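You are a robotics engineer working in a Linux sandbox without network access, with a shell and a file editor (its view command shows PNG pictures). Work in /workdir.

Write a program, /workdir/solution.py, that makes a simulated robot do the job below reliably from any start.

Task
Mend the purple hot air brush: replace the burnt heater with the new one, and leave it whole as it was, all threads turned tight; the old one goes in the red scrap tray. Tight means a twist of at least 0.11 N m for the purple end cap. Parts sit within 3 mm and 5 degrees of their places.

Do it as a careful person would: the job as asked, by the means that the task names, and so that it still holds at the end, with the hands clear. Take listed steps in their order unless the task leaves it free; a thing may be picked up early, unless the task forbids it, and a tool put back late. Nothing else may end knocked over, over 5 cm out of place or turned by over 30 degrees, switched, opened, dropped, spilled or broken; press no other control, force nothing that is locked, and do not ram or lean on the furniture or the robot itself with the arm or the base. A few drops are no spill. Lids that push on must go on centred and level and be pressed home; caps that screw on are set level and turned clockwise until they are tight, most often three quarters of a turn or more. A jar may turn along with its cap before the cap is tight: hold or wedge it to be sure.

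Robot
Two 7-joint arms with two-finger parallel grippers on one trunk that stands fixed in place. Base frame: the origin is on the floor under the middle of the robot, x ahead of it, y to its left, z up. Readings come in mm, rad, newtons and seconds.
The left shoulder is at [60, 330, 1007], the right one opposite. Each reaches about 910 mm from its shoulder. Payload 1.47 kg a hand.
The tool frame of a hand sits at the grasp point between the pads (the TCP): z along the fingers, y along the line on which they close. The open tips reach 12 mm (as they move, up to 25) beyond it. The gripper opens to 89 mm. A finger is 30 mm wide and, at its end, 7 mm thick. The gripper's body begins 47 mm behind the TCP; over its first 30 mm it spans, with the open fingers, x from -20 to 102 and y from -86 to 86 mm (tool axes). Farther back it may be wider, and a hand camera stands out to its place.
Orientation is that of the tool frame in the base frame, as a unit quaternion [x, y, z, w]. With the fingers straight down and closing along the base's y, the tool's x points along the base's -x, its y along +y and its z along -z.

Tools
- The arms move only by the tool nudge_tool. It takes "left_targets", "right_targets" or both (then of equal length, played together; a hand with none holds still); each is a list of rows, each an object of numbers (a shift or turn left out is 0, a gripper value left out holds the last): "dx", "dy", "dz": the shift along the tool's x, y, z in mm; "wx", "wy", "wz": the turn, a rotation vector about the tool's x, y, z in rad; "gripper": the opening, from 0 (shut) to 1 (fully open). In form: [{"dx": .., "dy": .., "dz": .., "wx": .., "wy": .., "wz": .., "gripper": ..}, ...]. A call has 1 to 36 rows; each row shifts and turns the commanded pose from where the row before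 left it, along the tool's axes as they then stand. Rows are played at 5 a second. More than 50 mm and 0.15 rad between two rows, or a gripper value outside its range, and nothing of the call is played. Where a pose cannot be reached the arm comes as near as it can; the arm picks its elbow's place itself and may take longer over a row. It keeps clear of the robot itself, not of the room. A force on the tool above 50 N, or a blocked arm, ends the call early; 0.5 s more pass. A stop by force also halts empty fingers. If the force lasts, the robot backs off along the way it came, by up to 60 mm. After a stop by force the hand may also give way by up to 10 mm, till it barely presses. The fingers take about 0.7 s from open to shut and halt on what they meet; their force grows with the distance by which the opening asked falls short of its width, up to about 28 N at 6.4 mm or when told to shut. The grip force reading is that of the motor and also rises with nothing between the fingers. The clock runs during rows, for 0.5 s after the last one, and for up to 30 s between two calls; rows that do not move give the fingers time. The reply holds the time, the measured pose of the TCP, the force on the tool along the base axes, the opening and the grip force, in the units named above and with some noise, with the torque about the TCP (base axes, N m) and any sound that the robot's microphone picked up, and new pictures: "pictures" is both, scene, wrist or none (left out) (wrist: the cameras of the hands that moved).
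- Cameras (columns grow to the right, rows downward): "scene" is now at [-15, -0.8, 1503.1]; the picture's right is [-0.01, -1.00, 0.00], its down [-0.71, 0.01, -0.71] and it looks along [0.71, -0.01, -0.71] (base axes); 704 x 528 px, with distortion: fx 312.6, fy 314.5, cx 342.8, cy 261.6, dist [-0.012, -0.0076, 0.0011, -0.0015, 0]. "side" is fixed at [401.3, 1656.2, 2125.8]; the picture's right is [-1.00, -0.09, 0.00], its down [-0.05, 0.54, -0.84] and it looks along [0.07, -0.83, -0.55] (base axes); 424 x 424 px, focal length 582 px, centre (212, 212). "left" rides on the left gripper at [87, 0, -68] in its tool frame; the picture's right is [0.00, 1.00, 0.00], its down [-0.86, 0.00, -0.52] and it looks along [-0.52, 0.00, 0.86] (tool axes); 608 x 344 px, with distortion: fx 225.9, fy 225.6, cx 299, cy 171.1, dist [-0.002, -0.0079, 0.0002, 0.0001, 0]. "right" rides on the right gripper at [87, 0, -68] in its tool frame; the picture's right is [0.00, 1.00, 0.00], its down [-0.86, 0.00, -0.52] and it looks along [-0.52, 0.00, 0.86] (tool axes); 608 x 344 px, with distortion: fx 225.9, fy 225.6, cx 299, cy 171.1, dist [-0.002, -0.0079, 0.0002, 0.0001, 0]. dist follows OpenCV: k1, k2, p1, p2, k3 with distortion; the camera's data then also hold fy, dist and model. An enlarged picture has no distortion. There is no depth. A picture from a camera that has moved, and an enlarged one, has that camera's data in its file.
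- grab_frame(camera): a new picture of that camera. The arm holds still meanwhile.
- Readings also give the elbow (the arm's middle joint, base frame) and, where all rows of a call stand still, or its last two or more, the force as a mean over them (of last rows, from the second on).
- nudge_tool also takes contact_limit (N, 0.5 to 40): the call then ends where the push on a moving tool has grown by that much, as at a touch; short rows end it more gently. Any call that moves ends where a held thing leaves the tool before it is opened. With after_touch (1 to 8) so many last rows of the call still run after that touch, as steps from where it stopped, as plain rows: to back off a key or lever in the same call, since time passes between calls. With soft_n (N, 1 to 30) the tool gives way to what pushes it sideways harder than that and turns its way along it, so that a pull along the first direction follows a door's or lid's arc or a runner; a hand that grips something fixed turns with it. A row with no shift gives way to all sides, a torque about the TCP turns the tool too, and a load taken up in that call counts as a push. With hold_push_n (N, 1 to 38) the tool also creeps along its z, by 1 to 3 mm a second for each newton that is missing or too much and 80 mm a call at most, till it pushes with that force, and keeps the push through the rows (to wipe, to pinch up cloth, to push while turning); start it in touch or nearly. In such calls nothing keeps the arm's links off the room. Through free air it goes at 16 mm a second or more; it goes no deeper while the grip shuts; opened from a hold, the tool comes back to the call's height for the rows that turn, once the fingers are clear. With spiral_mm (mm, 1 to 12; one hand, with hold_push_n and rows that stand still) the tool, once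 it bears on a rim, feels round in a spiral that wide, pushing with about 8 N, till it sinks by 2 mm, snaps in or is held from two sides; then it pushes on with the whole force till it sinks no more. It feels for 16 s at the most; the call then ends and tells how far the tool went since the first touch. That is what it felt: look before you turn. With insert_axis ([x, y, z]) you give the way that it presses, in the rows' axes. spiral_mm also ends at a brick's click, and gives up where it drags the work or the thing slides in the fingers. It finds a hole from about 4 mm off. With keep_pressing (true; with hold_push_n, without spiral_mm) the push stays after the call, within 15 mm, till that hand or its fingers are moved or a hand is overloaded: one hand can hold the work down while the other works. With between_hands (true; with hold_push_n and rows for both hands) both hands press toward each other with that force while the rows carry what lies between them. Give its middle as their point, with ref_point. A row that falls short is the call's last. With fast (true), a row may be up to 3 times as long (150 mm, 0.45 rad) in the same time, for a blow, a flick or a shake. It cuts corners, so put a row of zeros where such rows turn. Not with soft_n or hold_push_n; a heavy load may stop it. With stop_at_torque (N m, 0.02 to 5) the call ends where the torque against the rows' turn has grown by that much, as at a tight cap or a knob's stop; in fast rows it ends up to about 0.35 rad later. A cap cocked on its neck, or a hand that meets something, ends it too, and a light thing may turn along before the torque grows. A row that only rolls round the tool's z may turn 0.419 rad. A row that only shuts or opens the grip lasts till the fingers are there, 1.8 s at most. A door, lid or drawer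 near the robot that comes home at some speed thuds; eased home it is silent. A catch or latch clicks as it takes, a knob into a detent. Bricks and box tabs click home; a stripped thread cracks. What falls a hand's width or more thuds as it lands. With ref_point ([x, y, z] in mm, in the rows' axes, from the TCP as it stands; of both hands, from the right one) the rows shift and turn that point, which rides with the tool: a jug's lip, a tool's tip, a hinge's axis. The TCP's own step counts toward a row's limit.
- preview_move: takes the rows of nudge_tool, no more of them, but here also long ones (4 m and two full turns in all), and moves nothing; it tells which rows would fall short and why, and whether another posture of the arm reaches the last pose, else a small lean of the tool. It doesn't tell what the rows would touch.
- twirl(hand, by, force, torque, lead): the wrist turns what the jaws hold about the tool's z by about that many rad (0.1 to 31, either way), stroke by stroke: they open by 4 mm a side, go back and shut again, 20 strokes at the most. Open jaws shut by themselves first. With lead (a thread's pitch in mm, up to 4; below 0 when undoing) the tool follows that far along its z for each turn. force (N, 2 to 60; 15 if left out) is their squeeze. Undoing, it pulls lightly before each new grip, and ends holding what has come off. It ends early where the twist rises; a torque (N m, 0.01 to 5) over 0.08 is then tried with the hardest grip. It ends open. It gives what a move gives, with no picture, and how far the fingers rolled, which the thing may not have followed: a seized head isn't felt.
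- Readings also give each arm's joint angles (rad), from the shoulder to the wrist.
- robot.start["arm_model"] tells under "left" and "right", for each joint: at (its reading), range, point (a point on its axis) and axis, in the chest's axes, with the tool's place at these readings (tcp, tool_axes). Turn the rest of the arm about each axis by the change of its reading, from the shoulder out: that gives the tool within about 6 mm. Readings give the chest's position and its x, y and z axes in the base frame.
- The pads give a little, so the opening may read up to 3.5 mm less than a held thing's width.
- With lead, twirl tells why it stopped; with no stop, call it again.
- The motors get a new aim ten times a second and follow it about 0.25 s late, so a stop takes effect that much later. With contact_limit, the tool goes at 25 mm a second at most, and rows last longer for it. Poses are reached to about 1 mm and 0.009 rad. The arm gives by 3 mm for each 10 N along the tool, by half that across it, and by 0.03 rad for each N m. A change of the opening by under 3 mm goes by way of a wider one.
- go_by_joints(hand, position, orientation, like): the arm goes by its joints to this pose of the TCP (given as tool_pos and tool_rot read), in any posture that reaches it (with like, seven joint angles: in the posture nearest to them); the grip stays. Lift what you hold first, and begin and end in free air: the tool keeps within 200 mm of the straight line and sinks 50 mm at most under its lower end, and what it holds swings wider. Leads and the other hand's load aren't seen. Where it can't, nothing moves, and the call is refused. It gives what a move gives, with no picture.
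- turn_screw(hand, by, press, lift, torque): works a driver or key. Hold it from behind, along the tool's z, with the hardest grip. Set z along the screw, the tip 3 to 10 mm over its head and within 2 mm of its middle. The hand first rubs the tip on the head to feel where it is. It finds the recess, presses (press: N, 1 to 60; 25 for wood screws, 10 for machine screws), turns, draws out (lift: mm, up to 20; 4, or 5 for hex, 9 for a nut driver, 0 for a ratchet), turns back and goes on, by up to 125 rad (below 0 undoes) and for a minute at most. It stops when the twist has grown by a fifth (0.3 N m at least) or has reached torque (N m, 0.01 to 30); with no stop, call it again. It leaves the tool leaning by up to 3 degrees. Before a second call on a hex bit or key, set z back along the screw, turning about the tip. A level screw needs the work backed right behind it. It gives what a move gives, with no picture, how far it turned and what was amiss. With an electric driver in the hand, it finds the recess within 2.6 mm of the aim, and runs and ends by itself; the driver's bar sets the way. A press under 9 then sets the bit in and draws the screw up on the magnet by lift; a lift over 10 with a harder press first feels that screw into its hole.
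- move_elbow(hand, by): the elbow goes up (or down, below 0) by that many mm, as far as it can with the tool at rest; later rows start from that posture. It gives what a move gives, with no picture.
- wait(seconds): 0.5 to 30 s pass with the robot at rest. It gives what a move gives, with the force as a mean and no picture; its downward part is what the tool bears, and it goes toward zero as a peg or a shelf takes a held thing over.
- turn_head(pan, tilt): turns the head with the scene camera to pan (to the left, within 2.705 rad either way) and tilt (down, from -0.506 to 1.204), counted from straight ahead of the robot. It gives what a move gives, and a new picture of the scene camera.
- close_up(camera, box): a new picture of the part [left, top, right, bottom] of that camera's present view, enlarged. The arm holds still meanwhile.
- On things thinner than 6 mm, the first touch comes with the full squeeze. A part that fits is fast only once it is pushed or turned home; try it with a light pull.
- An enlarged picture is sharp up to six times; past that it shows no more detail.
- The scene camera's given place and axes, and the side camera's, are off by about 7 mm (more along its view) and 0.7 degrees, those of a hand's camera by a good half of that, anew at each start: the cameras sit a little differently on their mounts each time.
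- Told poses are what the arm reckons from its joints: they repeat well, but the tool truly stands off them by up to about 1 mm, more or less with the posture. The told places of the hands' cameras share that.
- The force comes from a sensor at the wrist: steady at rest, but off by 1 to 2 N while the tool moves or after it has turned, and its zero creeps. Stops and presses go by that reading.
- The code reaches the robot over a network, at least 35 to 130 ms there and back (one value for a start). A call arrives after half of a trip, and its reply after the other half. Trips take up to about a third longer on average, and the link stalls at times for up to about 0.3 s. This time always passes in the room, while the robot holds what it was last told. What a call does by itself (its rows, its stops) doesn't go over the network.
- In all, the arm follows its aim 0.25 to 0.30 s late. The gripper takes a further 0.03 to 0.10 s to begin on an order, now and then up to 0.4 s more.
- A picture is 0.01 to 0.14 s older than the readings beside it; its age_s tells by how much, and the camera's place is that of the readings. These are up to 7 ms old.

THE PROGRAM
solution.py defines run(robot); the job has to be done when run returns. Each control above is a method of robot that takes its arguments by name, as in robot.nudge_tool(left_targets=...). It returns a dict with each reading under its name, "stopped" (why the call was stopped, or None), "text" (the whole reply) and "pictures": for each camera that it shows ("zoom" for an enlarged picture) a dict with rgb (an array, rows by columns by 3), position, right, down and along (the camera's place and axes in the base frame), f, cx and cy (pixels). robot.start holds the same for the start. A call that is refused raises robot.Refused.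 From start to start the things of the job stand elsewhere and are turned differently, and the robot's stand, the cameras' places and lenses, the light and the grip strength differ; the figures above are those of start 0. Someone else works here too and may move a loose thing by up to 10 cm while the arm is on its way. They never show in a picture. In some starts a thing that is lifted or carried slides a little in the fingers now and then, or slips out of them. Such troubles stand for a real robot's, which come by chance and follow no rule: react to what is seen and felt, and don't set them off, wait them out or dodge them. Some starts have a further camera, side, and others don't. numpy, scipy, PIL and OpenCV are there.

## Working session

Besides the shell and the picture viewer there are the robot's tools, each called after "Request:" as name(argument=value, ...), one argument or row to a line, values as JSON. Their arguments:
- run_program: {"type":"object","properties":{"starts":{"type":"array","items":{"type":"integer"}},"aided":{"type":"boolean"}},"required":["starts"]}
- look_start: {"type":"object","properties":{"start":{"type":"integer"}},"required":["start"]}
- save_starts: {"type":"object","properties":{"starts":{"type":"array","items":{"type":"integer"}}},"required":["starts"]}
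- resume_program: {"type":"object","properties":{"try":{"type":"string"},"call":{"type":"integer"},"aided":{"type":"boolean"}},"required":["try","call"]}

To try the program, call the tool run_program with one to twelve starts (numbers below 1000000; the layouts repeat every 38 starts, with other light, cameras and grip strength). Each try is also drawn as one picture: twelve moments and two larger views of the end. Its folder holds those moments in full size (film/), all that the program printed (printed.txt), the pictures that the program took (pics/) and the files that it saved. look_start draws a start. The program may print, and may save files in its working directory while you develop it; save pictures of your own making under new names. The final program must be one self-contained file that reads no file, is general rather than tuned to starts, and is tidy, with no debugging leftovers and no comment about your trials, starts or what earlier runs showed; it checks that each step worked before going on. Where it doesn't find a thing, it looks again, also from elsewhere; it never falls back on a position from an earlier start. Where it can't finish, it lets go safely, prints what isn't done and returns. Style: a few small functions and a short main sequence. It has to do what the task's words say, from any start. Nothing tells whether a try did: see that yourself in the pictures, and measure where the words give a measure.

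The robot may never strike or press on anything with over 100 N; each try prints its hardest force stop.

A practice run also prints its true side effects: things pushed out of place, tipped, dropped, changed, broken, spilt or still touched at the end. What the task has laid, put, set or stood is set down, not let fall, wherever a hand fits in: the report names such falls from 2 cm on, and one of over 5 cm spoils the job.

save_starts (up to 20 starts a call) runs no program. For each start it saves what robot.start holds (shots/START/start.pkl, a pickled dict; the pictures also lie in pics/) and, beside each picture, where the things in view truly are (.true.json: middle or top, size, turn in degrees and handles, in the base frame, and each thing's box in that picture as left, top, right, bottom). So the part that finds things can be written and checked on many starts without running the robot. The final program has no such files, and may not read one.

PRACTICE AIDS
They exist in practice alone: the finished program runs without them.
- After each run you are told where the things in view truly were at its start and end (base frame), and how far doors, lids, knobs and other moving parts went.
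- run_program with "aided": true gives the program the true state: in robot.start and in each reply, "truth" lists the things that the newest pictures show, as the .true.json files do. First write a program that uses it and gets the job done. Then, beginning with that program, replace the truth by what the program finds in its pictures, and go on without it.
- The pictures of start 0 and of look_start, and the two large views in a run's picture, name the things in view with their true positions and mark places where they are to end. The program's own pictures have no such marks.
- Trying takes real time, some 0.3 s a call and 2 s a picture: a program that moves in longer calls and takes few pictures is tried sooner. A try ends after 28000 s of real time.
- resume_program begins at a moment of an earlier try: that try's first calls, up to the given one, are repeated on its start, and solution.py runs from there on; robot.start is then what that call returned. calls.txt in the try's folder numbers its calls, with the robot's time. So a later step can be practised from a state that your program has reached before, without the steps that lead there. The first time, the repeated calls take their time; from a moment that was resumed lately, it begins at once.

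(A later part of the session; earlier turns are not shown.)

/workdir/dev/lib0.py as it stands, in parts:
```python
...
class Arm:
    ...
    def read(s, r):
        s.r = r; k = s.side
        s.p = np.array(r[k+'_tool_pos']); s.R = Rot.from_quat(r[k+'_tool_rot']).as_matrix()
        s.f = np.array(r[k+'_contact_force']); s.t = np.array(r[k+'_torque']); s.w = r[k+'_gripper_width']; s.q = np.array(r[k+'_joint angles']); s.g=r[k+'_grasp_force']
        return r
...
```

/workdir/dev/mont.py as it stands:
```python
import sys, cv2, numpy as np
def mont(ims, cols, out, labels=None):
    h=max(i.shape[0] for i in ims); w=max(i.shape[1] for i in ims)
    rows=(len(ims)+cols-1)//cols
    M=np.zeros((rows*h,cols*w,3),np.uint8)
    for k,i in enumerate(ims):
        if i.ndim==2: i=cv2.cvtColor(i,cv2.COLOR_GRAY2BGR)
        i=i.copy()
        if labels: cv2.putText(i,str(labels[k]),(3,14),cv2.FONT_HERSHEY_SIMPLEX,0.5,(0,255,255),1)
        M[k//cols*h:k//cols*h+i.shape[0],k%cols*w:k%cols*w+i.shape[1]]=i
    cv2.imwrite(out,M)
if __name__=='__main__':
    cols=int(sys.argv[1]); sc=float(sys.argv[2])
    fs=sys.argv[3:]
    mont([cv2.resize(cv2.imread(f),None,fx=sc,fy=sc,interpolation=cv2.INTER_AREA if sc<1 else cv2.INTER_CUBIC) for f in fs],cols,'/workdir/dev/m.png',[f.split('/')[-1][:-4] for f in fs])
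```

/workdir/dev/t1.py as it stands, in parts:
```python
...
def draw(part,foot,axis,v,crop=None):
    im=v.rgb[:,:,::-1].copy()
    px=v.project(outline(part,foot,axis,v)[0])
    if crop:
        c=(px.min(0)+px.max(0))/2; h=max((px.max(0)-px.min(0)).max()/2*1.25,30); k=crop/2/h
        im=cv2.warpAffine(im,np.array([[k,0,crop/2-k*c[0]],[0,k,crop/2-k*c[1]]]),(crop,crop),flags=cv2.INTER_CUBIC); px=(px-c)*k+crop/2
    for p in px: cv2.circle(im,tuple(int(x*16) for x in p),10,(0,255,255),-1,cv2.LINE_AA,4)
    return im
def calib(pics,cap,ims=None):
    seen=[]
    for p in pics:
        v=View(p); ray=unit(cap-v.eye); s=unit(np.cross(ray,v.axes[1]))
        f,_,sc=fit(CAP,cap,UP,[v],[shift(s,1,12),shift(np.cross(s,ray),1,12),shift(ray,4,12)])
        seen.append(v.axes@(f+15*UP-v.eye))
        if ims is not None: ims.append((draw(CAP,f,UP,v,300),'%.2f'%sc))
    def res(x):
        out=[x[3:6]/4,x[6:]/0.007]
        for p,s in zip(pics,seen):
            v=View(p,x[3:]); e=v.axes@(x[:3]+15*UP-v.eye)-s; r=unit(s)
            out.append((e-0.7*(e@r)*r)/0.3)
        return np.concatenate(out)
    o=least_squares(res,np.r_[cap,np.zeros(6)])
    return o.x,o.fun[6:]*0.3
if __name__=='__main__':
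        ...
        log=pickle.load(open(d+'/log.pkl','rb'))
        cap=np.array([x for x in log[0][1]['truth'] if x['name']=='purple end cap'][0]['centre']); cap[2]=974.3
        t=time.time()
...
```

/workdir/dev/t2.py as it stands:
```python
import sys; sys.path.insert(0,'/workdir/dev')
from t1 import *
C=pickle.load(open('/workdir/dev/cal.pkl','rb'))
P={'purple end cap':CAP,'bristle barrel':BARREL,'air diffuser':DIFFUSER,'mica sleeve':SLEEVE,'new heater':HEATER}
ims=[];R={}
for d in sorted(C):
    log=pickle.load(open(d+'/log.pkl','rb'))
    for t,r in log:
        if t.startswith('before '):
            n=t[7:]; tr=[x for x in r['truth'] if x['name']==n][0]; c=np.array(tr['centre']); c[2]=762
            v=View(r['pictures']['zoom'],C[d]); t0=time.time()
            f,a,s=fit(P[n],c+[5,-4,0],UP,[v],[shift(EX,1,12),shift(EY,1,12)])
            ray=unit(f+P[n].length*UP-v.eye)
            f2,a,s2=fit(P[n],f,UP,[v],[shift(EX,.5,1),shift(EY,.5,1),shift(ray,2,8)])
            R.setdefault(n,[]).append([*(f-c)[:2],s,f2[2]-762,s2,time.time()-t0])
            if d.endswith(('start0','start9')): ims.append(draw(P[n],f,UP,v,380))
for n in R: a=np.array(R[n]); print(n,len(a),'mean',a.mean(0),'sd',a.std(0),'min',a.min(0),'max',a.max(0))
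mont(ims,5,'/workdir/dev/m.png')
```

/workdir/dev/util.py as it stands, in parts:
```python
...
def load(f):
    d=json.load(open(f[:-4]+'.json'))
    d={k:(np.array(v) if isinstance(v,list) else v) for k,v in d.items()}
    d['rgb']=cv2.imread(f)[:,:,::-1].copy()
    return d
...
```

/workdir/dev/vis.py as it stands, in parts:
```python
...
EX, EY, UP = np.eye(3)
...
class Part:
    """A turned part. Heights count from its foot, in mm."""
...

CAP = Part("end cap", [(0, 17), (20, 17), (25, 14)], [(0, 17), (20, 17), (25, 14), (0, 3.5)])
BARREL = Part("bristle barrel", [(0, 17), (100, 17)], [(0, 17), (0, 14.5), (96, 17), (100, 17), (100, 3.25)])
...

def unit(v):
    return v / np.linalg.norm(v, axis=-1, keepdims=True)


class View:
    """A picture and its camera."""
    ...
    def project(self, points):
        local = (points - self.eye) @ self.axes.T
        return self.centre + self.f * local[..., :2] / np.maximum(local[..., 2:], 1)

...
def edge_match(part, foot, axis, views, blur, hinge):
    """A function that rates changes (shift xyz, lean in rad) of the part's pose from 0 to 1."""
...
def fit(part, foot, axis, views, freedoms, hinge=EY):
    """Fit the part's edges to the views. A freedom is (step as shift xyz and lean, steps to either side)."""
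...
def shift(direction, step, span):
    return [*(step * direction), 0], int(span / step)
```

```bash
cd /workdir && python3 - <<'E'
import re
s=open('dev/vis.py').read()
a=s.index('CAP = Part'); b=s.index('def unit')
s=s[:a]+'''CAP = Part("end cap", [(0, 16.7), (17.5, 16.7), (25, 13.8)], [(0, 16.7), (25, 13.8)])
BARREL = Part("bristle barrel", [(0, 17.5), (100, 17.5)], [(0, 17.5), (100, 17.5), (100, 3.1)])
DIFFUSER = Part("air diffuser", [(0, 12.95), (9, 12.95), (15, 10.2)], [(0, 12.95), (9, 12.95), (15, 10.2), (15, 3.1)])
SLEEVE = Part("mica sleeve", [(0, 12.4), (76, 12.4)], [(0, 12.4), (76, 12.4), (76, 11)])
HEATER = Part("new heater", [(0, 13.3), (4, 13.3), (4.1, 9.2), (66, 9.2), (76, 5.5)], [(0, 13.3), (4, 13.3), (76, 5.5), (76, 3.1)])
TIP = Part("rod", [(0, 2.5), (8, 2.5)], [(0, 2.5), (7.5, 2.5)])


'''+s[b:]
open('dev/vis.py','w').write(s)
E
python3 dev/t1.py; python3 dev/t2.py
cat > dev/t4.py <<'E'
import sys; sys.path.insert(0,'/workdir/dev')
from t1 import *
C=pickle.load(open('/workdir/dev/cal.pkl','rb'))
ims=[];L=[];R={}
for d in sorted(C):
    log=pickle.load(open(d+'/log.pkl','rb'))
    b=np.array([x for x in log[0][1]['truth'] if x['name']=='purple end cap'][0]['centre']); rise=3
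    for t,r in log:
        for x in r['truth']:
            if x['name']=='purple brush handle': rise=x['foot_top_z'][0]-762
        if t.startswith(('above','seated','rod')) and 'burnt' not in t:
            v=View(r['pictures']['zoom'],C[d]); c=np.r_[b[:2],974+rise]
            f,a,s=fit(TIP,c,UP,[v],[shift(EX,.5,6),shift(EY,.5,6)])
            R.setdefault(t,[]).append([*(f-c)[:2],s])
            if d.endswith(('start0','start9','start4')): ims.append(draw(TIP,f,UP,v,230)); L.append('%.2f'%s)
for n in R: a=np.array(R[n]); print(n,len(a),'mean',a.mean(0),'sd',a.std(0),'min',a.min(0),'max',a.max(0))
mont(ims,8,'/workdir/dev/m.png',L)
E
python3 dev/t4.py
```

```text
3_start1 [ 0.51  0.51 -1.69] [ 2.62 -2.39  6.78] [-0.08 -0.22 -0.27] res 0.49 0.4s
3_start7 [-0.13  0.64 -0.9 ] [-4.57  0.33  3.88] [0.09 0.18 0.07] res 0.61 0.5s
6_start0 [ 0.07 -0.16 -1.55] [-0.01 -0.53  5.08] [-0.04 -0.05 -0.09] res 0.27 0.4s
_start11 [-0.07  0.05 -2.08] [-2.74 -2.04 10.11] [-0.08  0.01 -0.13] res 0.29 0.5s
_start12 [-0.18  0.68 -1.42] [-2.71  1.66  3.7 ] [ 0.02 -0.01 -0.15] res 0.24 0.4s
_start13 [-1.08 -0.91 -1.54] [-1.12  1.62  8.64] [ 0.19  0.06 -0.08] res 1.21 0.4s
_start14 [-0.01 -0.94 -1.3 ] [-1.    0.55  1.46] [-0.   -0.03 -0.08] res 0.19 0.4s
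6_start2 [ 0.43  0.02 -1.17] [ 2.97 -1.99  5.15] [-0.1  -0.13 -0.07] res 0.15 0.4s
6_start3 [ 0.28 -0.74 -2.13] [-6.43 -2.96 -3.19] [-0.07  0.06 -0.21] res 0.32 0.3s
6_start4 [ 0.04 -0.62 -2.  ] [-1.05 -3.    3.23] [-0.1  -0.08 -0.18] res 0.40 0.4s
6_start5 [ 0.17  0.02 -0.99] [-3.53  0.78  2.44] [ 0.25  0.15 -0.03] res 1.46 0.4s
6_start6 [-0.08 -0.58 -1.77] [-2.54  1.54  2.58] [ 0.18  0.09 -0.05] res 0.96 0.4s
6_start8 [ 0.08  0.35 -2.2 ] [4.01 1.15 0.85] [ 0.04 -0.1   0.02] res 0.14 0.4s
6_start9 [-0.22  0.05 -1.14] [0.48 3.03 4.38] [ 0.08 -0.05 -0.06] res 0.11 0.4s
new heater 13 mean [ 0.52 -0.11  0.6  -3.09  0.65  0.12] sd [0.55 0.61 0.04 0.8  0.02 0.01] min [-0.51 -0.88  0.54 -4.58  0.6   0.11] max [ 1.3   1.38  0.66 -1.55  0.69  0.14]
mica sleeve 13 mean [ 0.71 -0.51  0.57 -2.54  0.64  0.11] sd [0.6  0.95 0.03 0.42 0.02 0.01] min [-0.41 -2.25  0.51 -3.4   0.61  0.11] max [ 1.59  1.2   0.63 -2.02  0.67  0.13]
air diffuser 13 mean [ 0.61 -0.49  0.55 -1.61  0.56  0.11] sd [0.26 0.78 0.02 0.64 0.01 0.01] min [ 0.15 -2.07  0.53 -2.67  0.54  0.11] max [ 1.03  0.97  0.58 -0.47  0.58  0.13]
bristle barrel 13 mean [ 1.23 -0.68  0.33 -2.36  0.37  0.12] sd [0.41 0.83 0.02 0.82 0.02 0.01] min [ 0.57 -2.06  0.29 -3.92  0.34  0.11] max [ 1.98  0.92  0.38 -1.08  0.43  0.14]
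purple end cap 13 mean [ 0.54 -0.17  0.48 -1.95  0.54  0.11] sd [0.54 0.75 0.04 0.41 0.02 0.01] min [-0.39 -1.25  0.42 -2.75  0.52  0.1 ] max [ 1.5   1.25  0.54 -1.26  0.58  0.12]
above bristle barrel 14 mean [ 0.92 -0.59  0.69] sd [0.3  0.71 0.01] min [ 0.48 -1.88  0.67] max [1.62 0.71 0.71]
above air diffuser 14 mean [ 0.72 -0.58  0.65] sd [0.35 0.73 0.01] min [ 0.2  -1.92  0.62] max [1.63 0.65 0.67]
above mica sleeve 14 mean [ 2.8  -1.84  0.54] sd [0.63 0.68 0.01] min [ 0.98 -3.03  0.52] max [ 3.68 -0.42  0.56]
rod 14 mean [ 0.72 -0.54  0.47] sd [0.28 0.89 0.04] min [ 0.25 -1.65  0.38] max [1.31 1.04 0.56]
seated new heater 13 mean [ 0.51 -0.37  0.4 ] sd [1.87 1.17 0.04] min [-3.04 -3.67  0.3 ] max [5.3  1.17 0.47]
seated mica sleeve 13 mean [ 0.89 -0.93  0.46] sd [1.47 1.3  0.04] min [-1.76 -4.9   0.39] max [3.35 0.24 0.51]
seated air diffuser 13 mean [ 0.59 -0.68  0.63] sd [1.77 1.45 0.04] min [-4.09 -5.11  0.49] max [3.74 0.76 0.67]
seated bristle barrel 13 mean [1.12 0.15 0.7 ] sd [1.61 1.73 0.01] min [-1.16 -1.85  0.68] max [5.49 4.24 0.72]
```

View /workdir/dev/m.png

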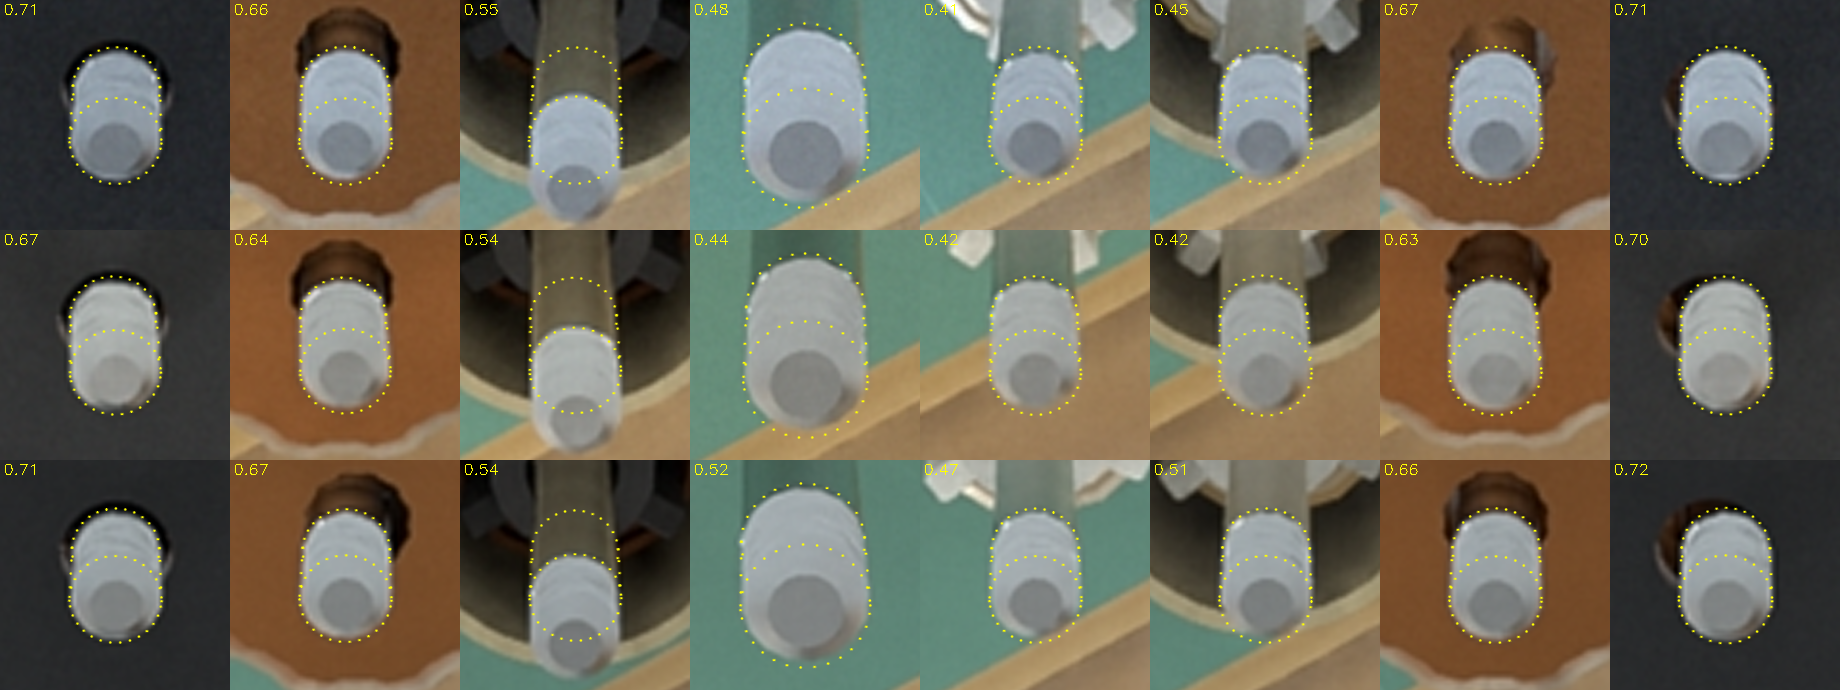

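```bash
cd /workdir && sed -i 's|out=\[x\[3:6\]/4,x\[6:\]/0.007\]|out=[x[3:6]/4,x[6:]/0.007,[(x[2]-cap[2])/0.3]]|; s|o.fun\[6:\]|o.fun[7:]|; s|cap\[2\]=974.3|cap[2]=974.2|' dev/t1.py && sed -i 's|^CAP = .*|CAP = Part("end cap", [(0, 17), (17, 17), (25, 14)], [(0, 17), (25, 14)])|; s|^TIP = .*|TIP = Part("rod", [(0.7, 2.45), (7, 2.45), (8, 1.45)], [(0.7, 2.45), (7, 2.45), (8, 1.45)])|' dev/vis.py && python3 dev/t1.py && cp dev/m.png dev/m1.png && python3 dev/t3.py
```

```text
3_start1 [ 0.44  0.53 -0.18] [ 2.67 -1.83  3.62] [-0.17 -0.21 -0.21] res 0.44 0.5s
3_start7 [-0.16  0.71  0.  ] [-4.59  0.26  2.13] [ 0.22  0.17 -0.03] res 1.36 0.4s
6_start0 [ 0.01 -0.14 -0.16] [-0.04  0.01  1.97] [-0.11 -0.05 -0.05] res 0.28 0.4s
_start11 [-0.18  0.09 -0.25] [-2.77 -1.24  6.6 ] [-0.2   0.02 -0.03] res 0.50 0.4s
_start12 [-0.24  0.69 -0.14] [-2.77  2.15  0.57] [-0.05 -0.01 -0.1 ] res 0.23 0.3s
_start13 [-1.19 -0.93 -0.18] [-1.15  2.19  5.51] [0.12 0.07 0.  ] res 1.13 0.4s
_start14 [-0.06 -0.96 -0.12] [-1.02  0.97 -1.43] [-0.06 -0.02 -0.04] res 0.19 0.3s
6_start2 [ 0.36  0.03 -0.09] [ 3.01 -1.66  2.32] [-0.14 -0.12 -0.02] res 0.17 0.4s
6_start3 [ 0.18 -0.69 -0.27] [-6.56 -2.13 -7.05] [-0.19  0.06 -0.13] res 0.40 0.4s
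6_start4 [-0.37 -0.24 -0.72] [-0.84 -3.01  3.54] [ 0.02 -0.05 -0.19] res 3.28 0.4s
6_start5 [ 0.19  0.04 -0.22] [-3.89  1.53 -1.77] [-0.08  0.05 -0.03] res 0.36 0.4s
6_start6 [-0.14 -0.57 -0.33] [-2.69  2.56 -1.88] [-0.12  0.08  0.12] res 0.53 0.4s
6_start8 [-0.05  0.37 -0.28] [ 4.08  2.12 -2.8 ] [-0.11 -0.1   0.11] res 0.43 0.4s
6_start9 [-0.27  0.03 -0.1 ] [0.48 3.4  1.5 ] [ 0.03 -0.04 -0.02] res 0.16 0.4s
purple end cap [16.85 17.2  13.85] 0.5283713625998446
bristle barrel [17.57  3.15] 0.41866213587449624
air diffuser [13.09 10.23  3.17  8.78] 0.5545406659645951
mica sleeve [12.45 11.05] 0.6260561110139752
new heater [13.37  5.46  3.15  9.22] 0.6357317150188245
```

View /workdir/dev/m1.png

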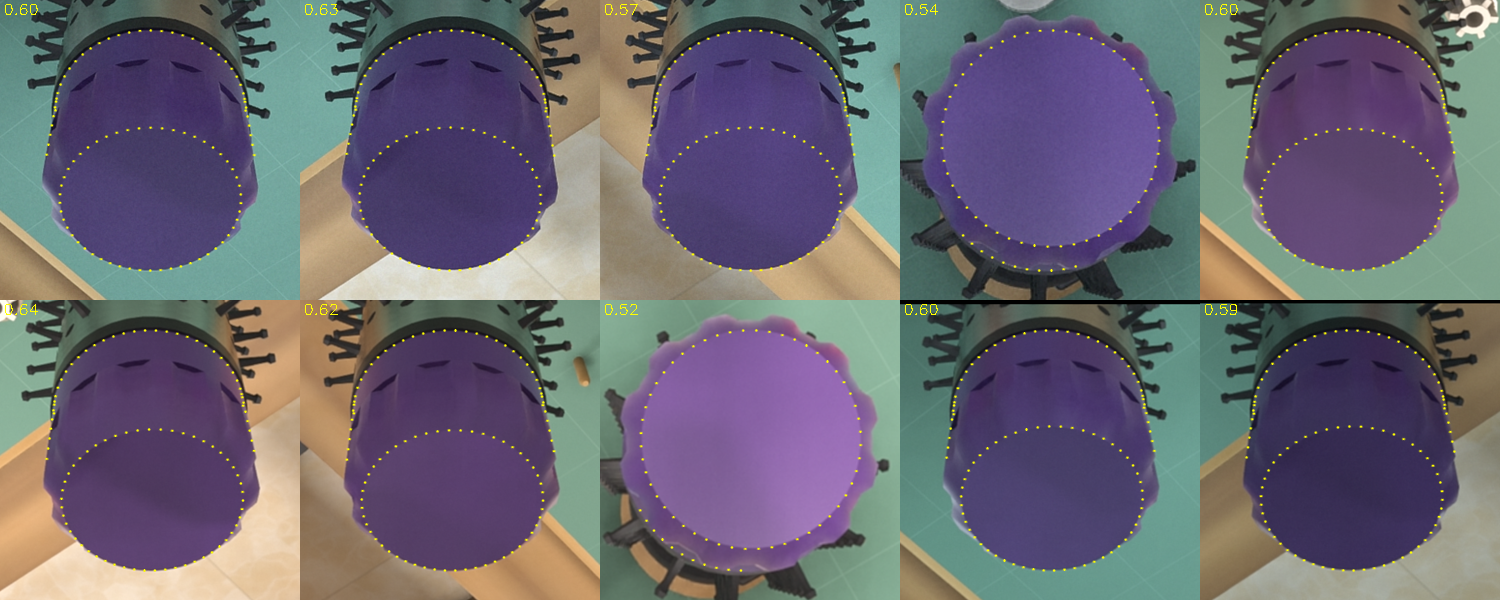

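```bash
cd /workdir && python3 - <<'E'
s=open('dev/vis.py').read()
a=s.index('CAP = Part'); b=s.index('def unit')
s=s[:a]+'''CAP = Part("end cap", [(0, 16.9), (18, 16.9), (25, 13.9)], [(0, 16.9), (19, 16.5), (25, 13.9)])
BARREL = Part("bristle barrel", [(0, 17.55), (100, 17.55)], [(0, 17.55), (100, 17.55), (100, 3.15)])
DIFFUSER = Part("air diffuser", [(0, 13.05), (9, 13.05), (15, 10.2)], [(0, 13.05), (9, 13.05), (15, 10.2), (15, 3.15)])
SLEEVE = Part("mica sleeve", [(0, 12.45), (76, 12.45)], [(0, 12.45), (76, 12.45), (76, 11.05)])
HEATER = Part("new heater", [(0, 13.35), (4, 13.35), (4.1, 9.2), (66, 9.2), (76, 5.5)], [(0, 13.35), (4, 13.35), (76, 5.5), (76, 3.15)])
TIP = Part("rod", [(0.7, 2.45), (7, 2.45), (8, 1.45)], [(0.7, 2.45), (7, 2.45), (8, 1.45)])


'''+s[b:]
open('dev/vis.py','w').write(s)
E
python3 dev/t1.py; python3 dev/t2.py; python3 dev/t4.py; cp dev/m.png dev/m1.png
cat > dev/t5.py <<'E'
import sys; sys.path.insert(0,'/workdir/dev')
from t1 import *
C=pickle.load(open('/workdir/dev/cal.pkl','rb'))
P={'purple end cap':CAP,'bristle barrel':BARREL,'air diffuser':DIFFUSER,'mica sleeve':SLEEVE,'new heater':HEATER,'burnt heater':HEATER}
H={'purple end cap':28,'bristle barrel':95,'air diffuser':31,'mica sleeve':76,'burnt heater':74,'new heater':74}
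CM=np.array([[0,1,0],[-.856,0,-.517],[-.517,0,.856]])
def tool(p):
    R=np.array([p[k] for k in('right','down','along')]).T@CM
    return p['position']-R@[86.5,0,-67.5],R
if __name__=='__main__':
  ims=[];L=[];R_={}
  for d in sorted(C):
    log=pickle.load(open(d+'/log.pkl','rb')); n=None
    for t,r in log:
        if t.startswith('gripped'): n=t[8:]; first=None
        elif n is None or not t.startswith(('lifted','held','over rod')): continue
        pic=r['pictures']['zoom']; v=View(pic,C[d]); p,R=tool(pic); c=p-H[n]*UP; part=P[n]
        ray=unit(c+part.length*UP-v.eye); y=R[:,1]; t0=time.time()
        f,a,s=fit(part,c,UP,[v],[shift(np.cross(y,ray),1,8),shift(ray,3,15),shift(y,1,1),([0,0,0,1.5/part.length],int(0.2*part.length/1.5))],y)
        fw=np.cross(UP,y); fw=fw*np.sign(fw@R[:,0])
        e=np.array([(f-c)@fw,(f-c)@y,f[2]-c[2],np.degrees(a@fw),s,time.time()-t0])
        if first is None: first=e; R_.setdefault('grip '+n,[]).append(e)
        else: R_.setdefault('diff '+n,[]).append(np.r_[(e-first)[:4],s,0])
        if d.endswith(('start0',)): ims.append(draw(part,f,a,v,260)); L.append('%.2f'%s)
  for n in sorted(R_): a=np.array(R_[n]); print(n,len(a),'med',np.median(a,0),'sd',a.std(0)[:5],'min',a.min(0)[:5],'max',a.max(0)[:5])
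  mont(ims,7,'/workdir/dev/m.png',L)
E
python3 dev/t5.py
```

```text
3_start1 [ 0.42  0.58 -0.24] [ 2.63 -1.7   4.59] [-0.18 -0.21 -0.2 ] res 0.48 0.5s
3_start7 [-0.19  0.66 -0.22] [-4.77  0.92  1.51] [-0.13  0.14  0.11] res 0.36 0.5s
6_start0 [-0.03 -0.11 -0.21] [-0.05  0.13  3.07] [-0.13 -0.06 -0.06] res 0.38 0.4s
_start11 [-0.2   0.1  -0.31] [-2.8  -1.08  7.7 ] [-0.24 -0.01 -0.05] res 0.62 0.5s
_start12 [-0.26  0.71 -0.2 ] [-2.76  2.33  1.56] [-0.09 -0.01 -0.08] res 0.32 0.4s
_start13 [-1.2  -0.85 -0.37] [-1.43  2.74  5.2 ] [-0.16 -0.07 -0.09] res 0.65 0.4s
_start14 [-0.07 -0.92 -0.2 ] [-1.03  1.07 -0.46] [-0.1  -0.02 -0.02] res 0.32 0.4s
6_start2 [ 0.33  0.06 -0.14] [ 2.98 -1.55  3.14] [-0.15 -0.12 -0.  ] res 0.26 0.4s
6_start3 [ 0.14 -0.68 -0.33] [-6.51 -2.02 -5.91] [-0.21  0.06 -0.12] res 0.52 0.4s
6_start4 [-0.07 -0.55 -0.29] [-1.1  -2.11  0.82] [-0.24 -0.08 -0.1 ] res 0.52 0.4s
6_start5 [ 0.14  0.04 -0.27] [-3.84  1.63 -0.62] [-0.1   0.04 -0.04] res 0.45 0.4s
6_start6 [-0.19 -0.55 -0.39] [-2.68  2.73 -0.72] [-0.17  0.07  0.13] res 0.63 0.4s
6_start8 [-0.06  0.41 -0.33] [ 4.01  2.24 -1.83] [-0.13 -0.11  0.1 ] res 0.53 0.4s
6_start9 [-0.27  0.07 -0.14] [0.45 3.51 2.48] [-0.01 -0.05 -0.02] res 0.24 0.4s
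new heater 13 mean [ 0.06 -0.    0.64 -0.31  0.65  0.11] sd [0.39 0.58 0.02 1.18 0.02 0.01] min [-0.83 -0.88  0.61 -2.78  0.61  0.1 ] max [0.53 1.25 0.68 2.41 0.69 0.13]
mica sleeve 13 mean [ 0.04 -0.14  0.63 -0.53  0.63  0.11] sd [0.59 0.92 0.02 0.39 0.02 0.01] min [-1.15 -1.91  0.58 -1.26  0.58  0.1 ] max [0.93 1.44 0.67 0.47 0.67 0.12]
air diffuser 13 mean [ 0.08 -0.2   0.56  0.12  0.56  0.11] sd [0.2  0.76 0.01 0.52 0.01 0.  ] min [-0.36 -1.81  0.54 -0.78  0.54  0.1 ] max [0.3  1.11 0.58 0.92 0.58 0.12]
bristle barrel 13 mean [ 0.22 -0.17  0.36 -0.4   0.37  0.11] sd [0.41 0.84 0.02 0.88 0.02 0.  ] min [-0.4  -1.82  0.32 -1.87  0.33  0.11] max [1.23 1.13 0.42 1.27 0.43 0.12]
purple end cap 13 mean [ 0.21  0.02  0.42 -0.37  0.42  0.11] sd [0.43 0.71 0.02 0.41 0.02 0.01] min [-0.55 -1.11  0.39 -1.1   0.39  0.1 ] max [1.1  1.29 0.45 0.39 0.46 0.12]
above bristle barrel 14 mean [ 0.   -0.08  0.59] sd [0.27 0.68 0.02] min [-0.42 -1.32  0.54] max [0.61 1.02 0.62]
above air diffuser 14 mean [-0.15 -0.13  0.57] sd [0.3  0.72 0.02] min [-0.63 -1.33  0.53] max [0.41 0.91 0.59]
above mica sleeve 14 mean [ 2.75 -1.8   0.37] sd [0.6  0.5  0.03] min [ 1.8  -2.54  0.33] max [ 4.   -0.66  0.43]
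rod 14 mean [ 0.04 -0.17  0.49] sd [0.34 0.83 0.03] min [-0.36 -1.17  0.43] max [1.03 1.18 0.54]
seated new heater 13 mean [-1.05  0.44  0.43] sd [1.48 0.54 0.03] min [-3.91 -0.32  0.35] max [0.93 1.48 0.49]
seated mica sleeve 13 mean [ 0.32 -0.21  0.42] sd [1.55 0.97 0.07] min [-2.58 -1.74  0.31] max [2.86 1.61 0.5 ]
seated air diffuser 13 mean [-0.27 -0.24  0.56] sd [1.79 1.46 0.03] min [-5.18 -4.84  0.5 ] max [2.67 1.02 0.61]
seated bristle barrel 13 mean [0.23 0.65 0.59] sd [1.58 1.72 0.02] min [-1.93 -1.35  0.55] max [4.46 4.85 0.63]
diff air diffuser 41 med [-0.    0.01 -0.02  0.05  0.53  0.  ] sd [0.4  0.08 0.5  1.89 0.06] min [-2.07 -0.17 -1.12 -1.93  0.17] max [ 0.5   0.26  0.88 11.4   0.58]
diff bristle barrel 41 med [-8.13  0.   -0.7   4.03  0.32  0.  ] sd [13.19  0.25  2.86  7.38  0.05] min [-26.82  -0.48 -10.68 -14.81   0.19] max [25.62  0.89  2.61 15.08  0.43]
diff burnt heater 28 med [-4.08 -0.09 -0.6   5.86  0.37  0.  ] sd [ 7.32  0.69 12.21  6.37  0.18] min [-17.16  -1.97 -11.61  -7.66   0.14] max [11.15  1.17 32.28 15.89  0.66]
diff mica sleeve 41 med [-0.24 -0.02 -0.14 -0.09  0.46  0.  ] sd [1.08 0.32 4.07 0.91 0.06] min [ -3.92  -1.26 -14.94  -2.82   0.29] max [0.59 0.29 0.48 0.56 0.54]
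diff new heater 13 med [ 0.61 -0.02 -0.47 -0.63  0.44  0.  ] sd [1.55 0.24 2.41 1.94 0.04] min [ 0.08 -0.36 -2.78 -7.27  0.34] max [5.96 0.46 7.56 1.62 0.48]
diff purple end cap 13 med [ 0.08  0.01 -0.08 -0.11  0.51  0.  ] sd [0.17 0.06 0.17 0.23 0.02] min [-0.21 -0.11 -0.31 -0.54  0.49] max [0.46 0.11 0.39 0.27 0.55]
grip air diffuser 27 med [-0.06  0.04  0.27  1.41  0.54  0.08] sd [1.95 0.22 0.87 1.43 0.07] min [-1.19 -0.32 -2.63 -5.55  0.15] max [9.72 0.53 1.48 2.52 0.56]
grip bristle barrel 27 med [ 6.22 -0.05  0.95 -2.65  0.32  0.21] sd [9.88 0.32 2.19 5.58 0.03] min [-16.25  -0.89  -1.52  -8.58   0.24] max [20.22  0.53  7.88 10.45  0.39]
grip burnt heater 14 med [ 4.67  0.33 -8.77 -5.5   0.3   0.15] sd [ 8.52  1.03 10.07  7.29  0.09] min [-13.2   -1.8  -18.66 -12.08   0.17] max [13.1   1.31 15.9   8.74  0.45]
grip mica sleeve 27 med [-0.03  0.03 -1.   -0.31  0.49  0.18] sd [0.57 0.25 0.69 0.27 0.05] min [-1.04 -0.42 -3.49 -0.74  0.41] max [1.47 0.54 0.04 0.37 0.6 ]
grip new heater 13 med [-0.56 -0.01 -2.66 -0.24  0.53  0.19] sd [0.86 0.24 1.85 0.44 0.07] min [-1.58 -0.39 -6.24 -1.14  0.39] max [ 1.06  0.49 -0.38  0.81  0.63]
grip purple end cap 13 med [ 0.24 -0.03  0.06 -0.49  0.49  0.09] sd [0.64 0.2  0.48 0.3  0.02] min [-0.56 -0.28 -1.02 -0.93  0.44] max [1.84 0.46 1.07 0.17 0.5 ]
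```

View /workdir/dev/m.png

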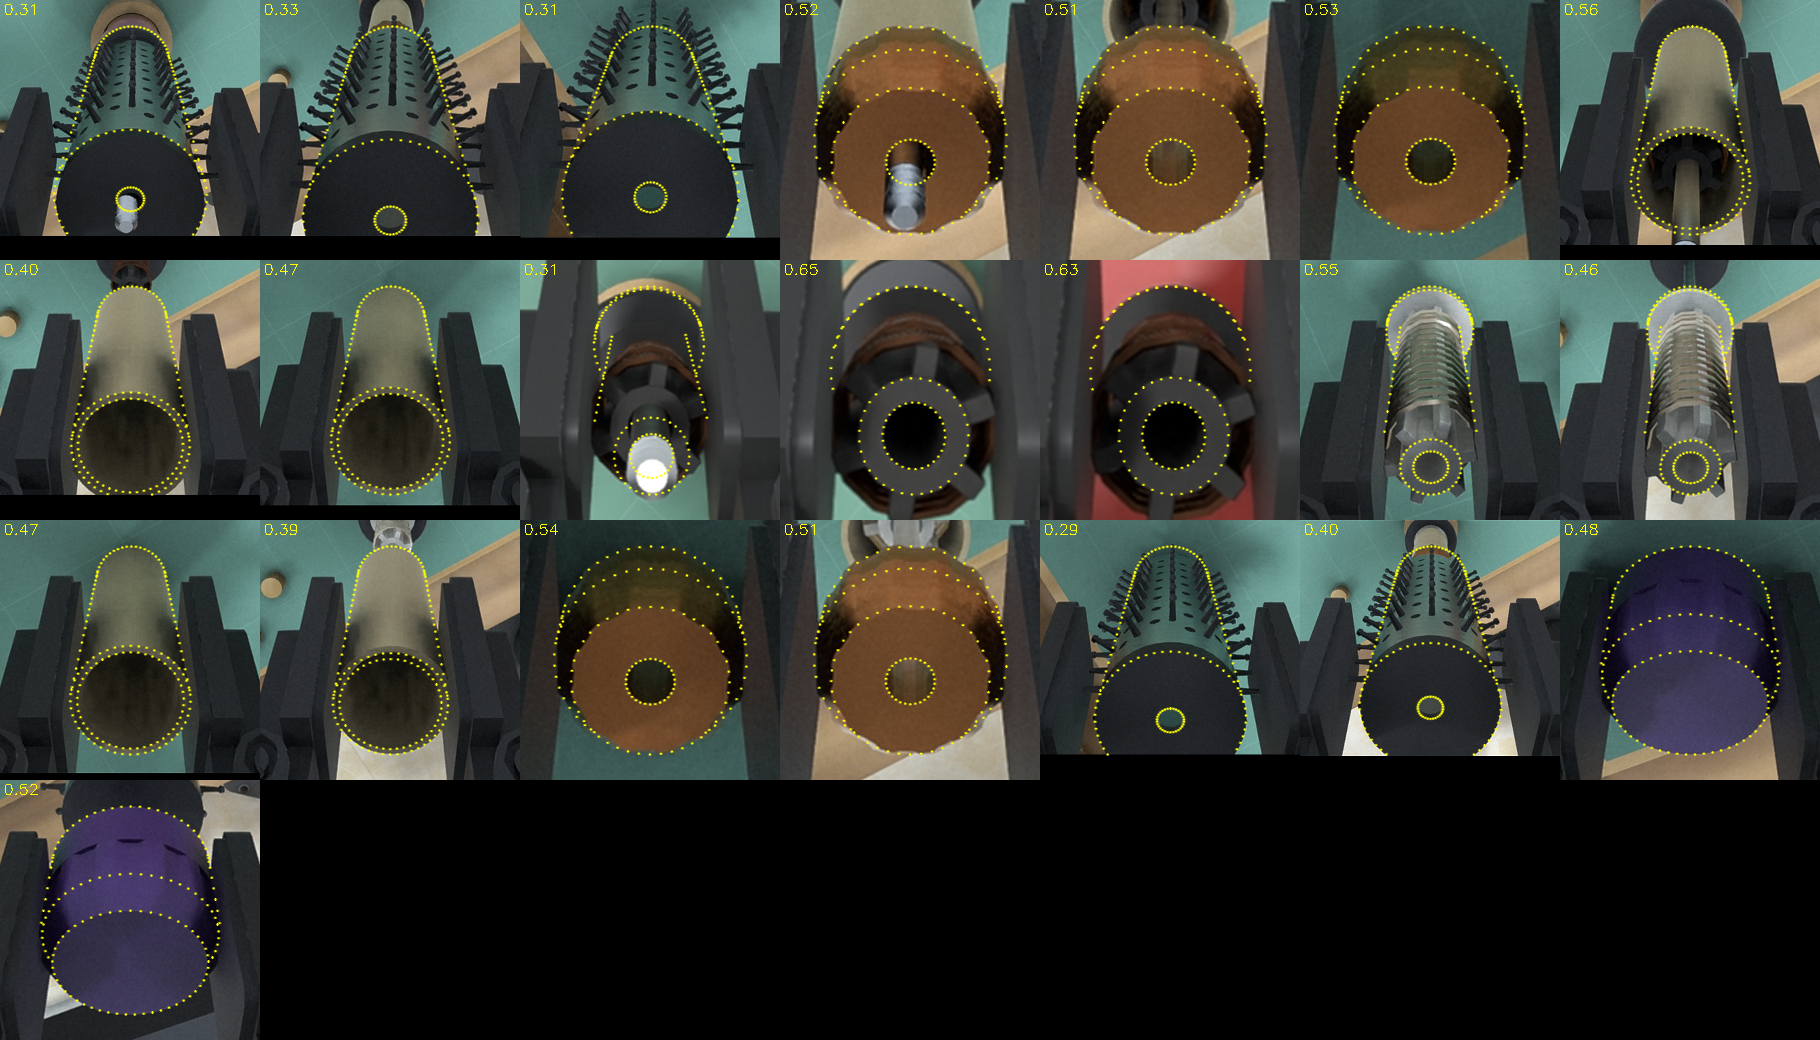

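```bash
cd /workdir && cat > dev/t6.py <<'E'
import sys; sys.path.insert(0,'/workdir/dev')
from t5 import *
S={}
def inner(part):
    hs=np.linspace(0.3,1,5)*part.length; rs=np.interp(hs,*np.transpose(part.profile))*0.6
    return np.array([[r*np.cos(a),r*np.sin(a),h] for h,r in zip(hs,rs) for a in np.arange(8)*np.pi/4])
def hsv(v,pts):
    im=cv2.cvtColor(cv2.blur(v.rgb,(3,3)).astype(np.float32)/255,cv2.COLOR_RGB2HSV); px=v.project(pts).round().astype(int)
    ok=((px>=0)&(px<im.shape[1::-1])).all(1); x=im[px[ok,1],px[ok,0]]; x[:,0]=(x[:,0]+40)%360-40; return x
ims=[]
for d in sorted(C):
    log=pickle.load(open(d+'/log.pkl','rb')); n=None
    b=np.array([x for x in log[0][1]['truth'] if x['name']=='purple end cap'][0]['centre'])
    for i,(t,r) in enumerate(log):
        pic=r['pictures']['zoom']; v=View(pic,C[d] if t!='scene' else np.zeros(6))
        if t.startswith('gripped'): n=t[8:]; first=None
        if n and t.startswith(('gripped','lifted','held','over rod')):
            x=[x for x in r['truth'] if x['name']==n]
            if x:
                p,R=tool(pic); e=np.r_[(x[0]['centre']-p)@R,x[0]['tilt']]
                if first is None: first=e
                elif np.abs(e-first).max()>1.6: print(d[-8:],t,n,e-first)
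        if t.startswith('before') or (t=='over' and i>30) or i==0:
            k='wide' if t=='over' else 'scene' if i==0 else 'near'
            if k=='wide': ims.append(pic['rgb'][:,:,::-1])
            for x in r['truth']:
                if x['name'] in P and (t=='over' or t[7:]==x['name']):
                    S.setdefault((x['name'],k),[]).append(hsv(v,np.r_[x['centre'][:2],x['foot_top_z'][0]]+inner(P[x['name']])))
                if x['name']=='scrap' and k!='near': S.setdefault(('tray',k),[]).append(hsv(v,x['top']+np.c_[np.random.uniform(-45,45,(60,2)),np.ones(60)*25]))
            if k!='near': S.setdefault(('mat',k),[]).append(hsv(v,np.c_[b[0]+np.random.uniform(-60,160,200),b[1]+np.random.uniform(-140,260,200),np.ones(200)*762]))
for k in sorted(S):
    m=np.array([np.percentile(x,[25,50,75],axis=0) for x in S[k] if len(x)>10])
    print(k,len(m),'lo',m[:,0].min(0),'medrange',m[:,1].min(0),m[:,1].max(0),'hi',m[:,2].max(0))
mont(ims[:9],3,'/workdir/dev/m.png')
E
python3 dev/t6.py
```

```text
_start13 over rod new heater new heater [ 0.51 -1.29  0.72  6.  ]
6_start5 held bristle barrel [-3.75  0.26  5.74  1.  ]
6_start5 over rod air diffuser air diffuser [-204.53 -131.44  177.5     0.  ]
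('air diffuser', 'near') 13 lo [24.12  0.59  0.41] medrange [24.3   0.6   0.42] [28.    0.69  0.66] hi [28.05  0.69  0.66]
('air diffuser', 'wide') 14 lo [28.02  0.05  0.12] medrange [28.88  0.07  0.14] [105.     0.57   0.94] hi [210.     0.59   0.98]
('bristle barrel', 'near') 13 lo [0.   0.02 0.18] medrange [17.5   0.02  0.18] [217.5    0.22   0.22] hi [220.     0.29   0.26]
('bristle barrel', 'wide') 14 lo [15.    0.03  0.26] medrange [115.82   0.18   0.27] [174.77   0.3    0.35] hi [212.8    0.34   0.38]
('burnt heater', 'wide') 14 lo [1.73 0.07 0.15] medrange [12.    0.25  0.19] [21.6   0.45  0.3 ] hi [68.06  0.54  0.46]
('mat', 'scene') 14 lo [140.57   0.26   0.45] medrange [141.82   0.26   0.49] [170.     0.31   0.61] hi [170.87   0.32   0.63]
('mat', 'wide') 14 lo [139.84   0.22   0.43] medrange [142.11   0.22   0.48] [173.75   0.33   0.66] hi [174.67   0.33   0.71]
('mica sleeve', 'near') 13 lo [36.67  0.17  0.11] medrange [39.29  0.18  0.18] [72.    0.36  0.41] hi [77.97  0.46  0.6 ]
('mica sleeve', 'wide') 14 lo [36.99  0.18  0.29] medrange [40.38  0.2   0.38] [65.22  0.36  0.55] hi [68.18  0.39  0.67]
('new heater', 'near') 13 lo [33.49  0.02  0.35] medrange [35.84  0.05  0.41] [160.     0.19   0.57] hi [190.83   0.25   0.69]
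('new heater', 'wide') 14 lo [32.73  0.01  0.39] medrange [36.18  0.03  0.5 ] [170.     0.21   0.69] hi [180.     0.24   0.84]
('purple end cap', 'near') 13 lo [252.7    0.41   0.32] medrange [253.45   0.42   0.42] [273.19   0.5    0.58] hi [273.83   0.51   0.6 ]
('purple end cap', 'wide') 14 lo [246.     0.15   0.35] medrange [247.62   0.16   0.55] [277.59   0.46   0.81] hi [278.77   0.47   0.83]
('tray', 'scene') 14 lo [0.55 0.56 0.3 ] medrange [1.05 0.64 0.52] [5.23 0.71 0.73] hi [8.23 0.72 0.76]
('tray', 'wide') 14 lo [-0.68  0.51  0.29] medrange [0.   0.57 0.5 ] [4.48 0.67 0.7 ] hi [8.37 0.69 0.77]
```

View /workdir/dev/m.png

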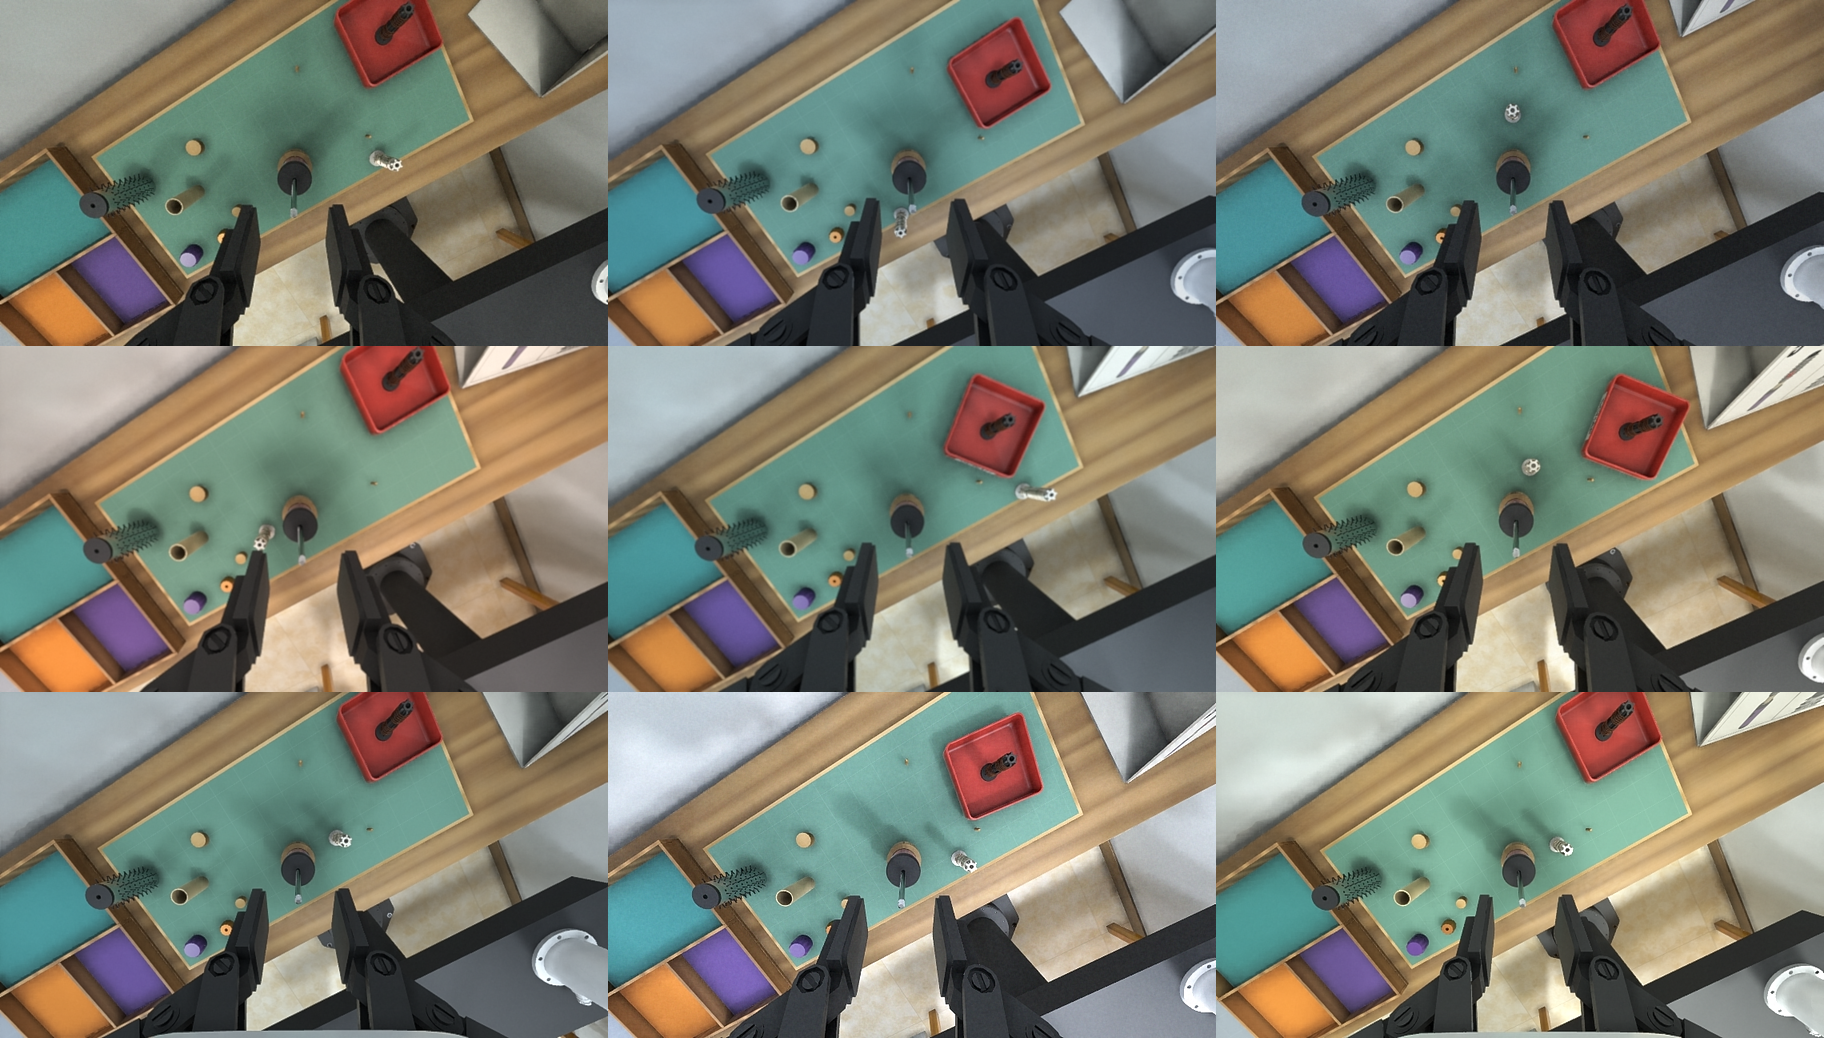

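```bash
cd /workdir && cat > dev/t7.py <<'E'
import sys; sys.path.insert(0,'/workdir/dev')
from t5 import *
import functools
_g=functools.lru_cache(16)(View.gradients)
View.gradients=lambda s,b:_g(s,round(b,1))
def scan(part,v,b):
    g=np.array([[x,y,0,0] for x in range(-20,20,2) for y in range(-20,20,2)],float); out=[]
    for x in range(-120,220,40):
        for y in range(-320,330,40):
            c=np.array([b[0]+x,b[1]+y,762.])
            px=v.project(c+np.outer([0,part.length],UP))
            if not ((px>0)&(px<v.rgb.shape[1::-1])).all(): continue
            s=edge_match(part,c,UP,[v],0.5,EY)(g); out.append((s.max(),c+g[s.argmax(),:3]))
    return sorted(out,key=lambda o:-o[0])
R={}
for d in sorted(C):
    log=pickle.load(open(d+'/log.pkl','rb'))
    b=np.array([x for x in log[0][1]['truth'] if x['name']=='purple end cap'][0]['centre'])
    for i,(t,r) in enumerate(log):
        if t=='over' and i!=9:
            v=View(r['pictures']['zoom'],C[d])
            for x in r['truth']:
                if x['name'] in P and x['foot_top_z'][0]<770:
                    t0=time.time(); o=scan(P[x['name']],v,b); e=np.array([np.linalg.norm((c-x['centre'])[:2]) for s,c in o]); k=np.argmax(e<6) if (e<6).any() else -1
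                    R.setdefault(x['name'],[]).append('%d(%d/%d)'%(k,100*o[k][0],100*o[np.argmax(e>12)][0]))
for n in R: print(n,' '.join(R[n]))
print(time.time()-t0)
E
python3 dev/t7.py
```

```text
new heater 0(55/30) 1(52/59) 0(47/30) 1(42/61) 0(51/32) 0(50/45) 0(46/30) 2(40/48) 0(51/33) 1(49/60) 5(25/31) 2(56/62) 0(48/31) 1(55/60) 0(52/32) 1(51/65) 0(46/31) 0(50/42) 0(53/31) 0(51/50) 0(49/30) 1(47/58) 0(32/30) 1(41/59) 15(22/33) 0(60/60) 0(52/31) 1(55/62)
mica sleeve 0(60/49) 0(56/39) 0(58/55) 0(57/40) 0(54/38) -1(2/59) 0(59/45) 0(62/38) 0(64/49) 0(59/50) 0(53/41) 0(53/48) 1(62/63) 0(57/46)
air diffuser 10(33/47) 0(56/47) 6(37/48) 0(55/45) 0(57/47) 8(35/47) 0(60/49) 25(24/48) 0(66/49) 0(61/48) 0(56/49) 0(61/47) 25(23/65) 10(32/47)
bristle barrel 0(49/35) 0(47/32) 0(48/30) 0(43/30) 0(41/30) -1(3/30) 0(49/30) 0(47/31) 0(47/34) 0(46/30) 0(41/33) 0(45/29) 0(44/31) 0(46/29)
purple end cap 0(61/48) 0(53/49) 0(57/48) 0(53/48) 0(49/48) -1(2/51) 0(58/49) 0(53/49) 0(57/54) 0(58/48) 0(53/48) 0(55/47) 0(55/52) 0(57/52)
burnt heater 0(59/52) 0(61/42) 1(45/50) 0(48/40) 0(60/49) -1(2/56) 0(60/55) 0(65/51) 1(42/50) 1(50/51) 0(58/47) 0(59/41) 1(60/60) 0(62/55)
0.5652689933776855
```

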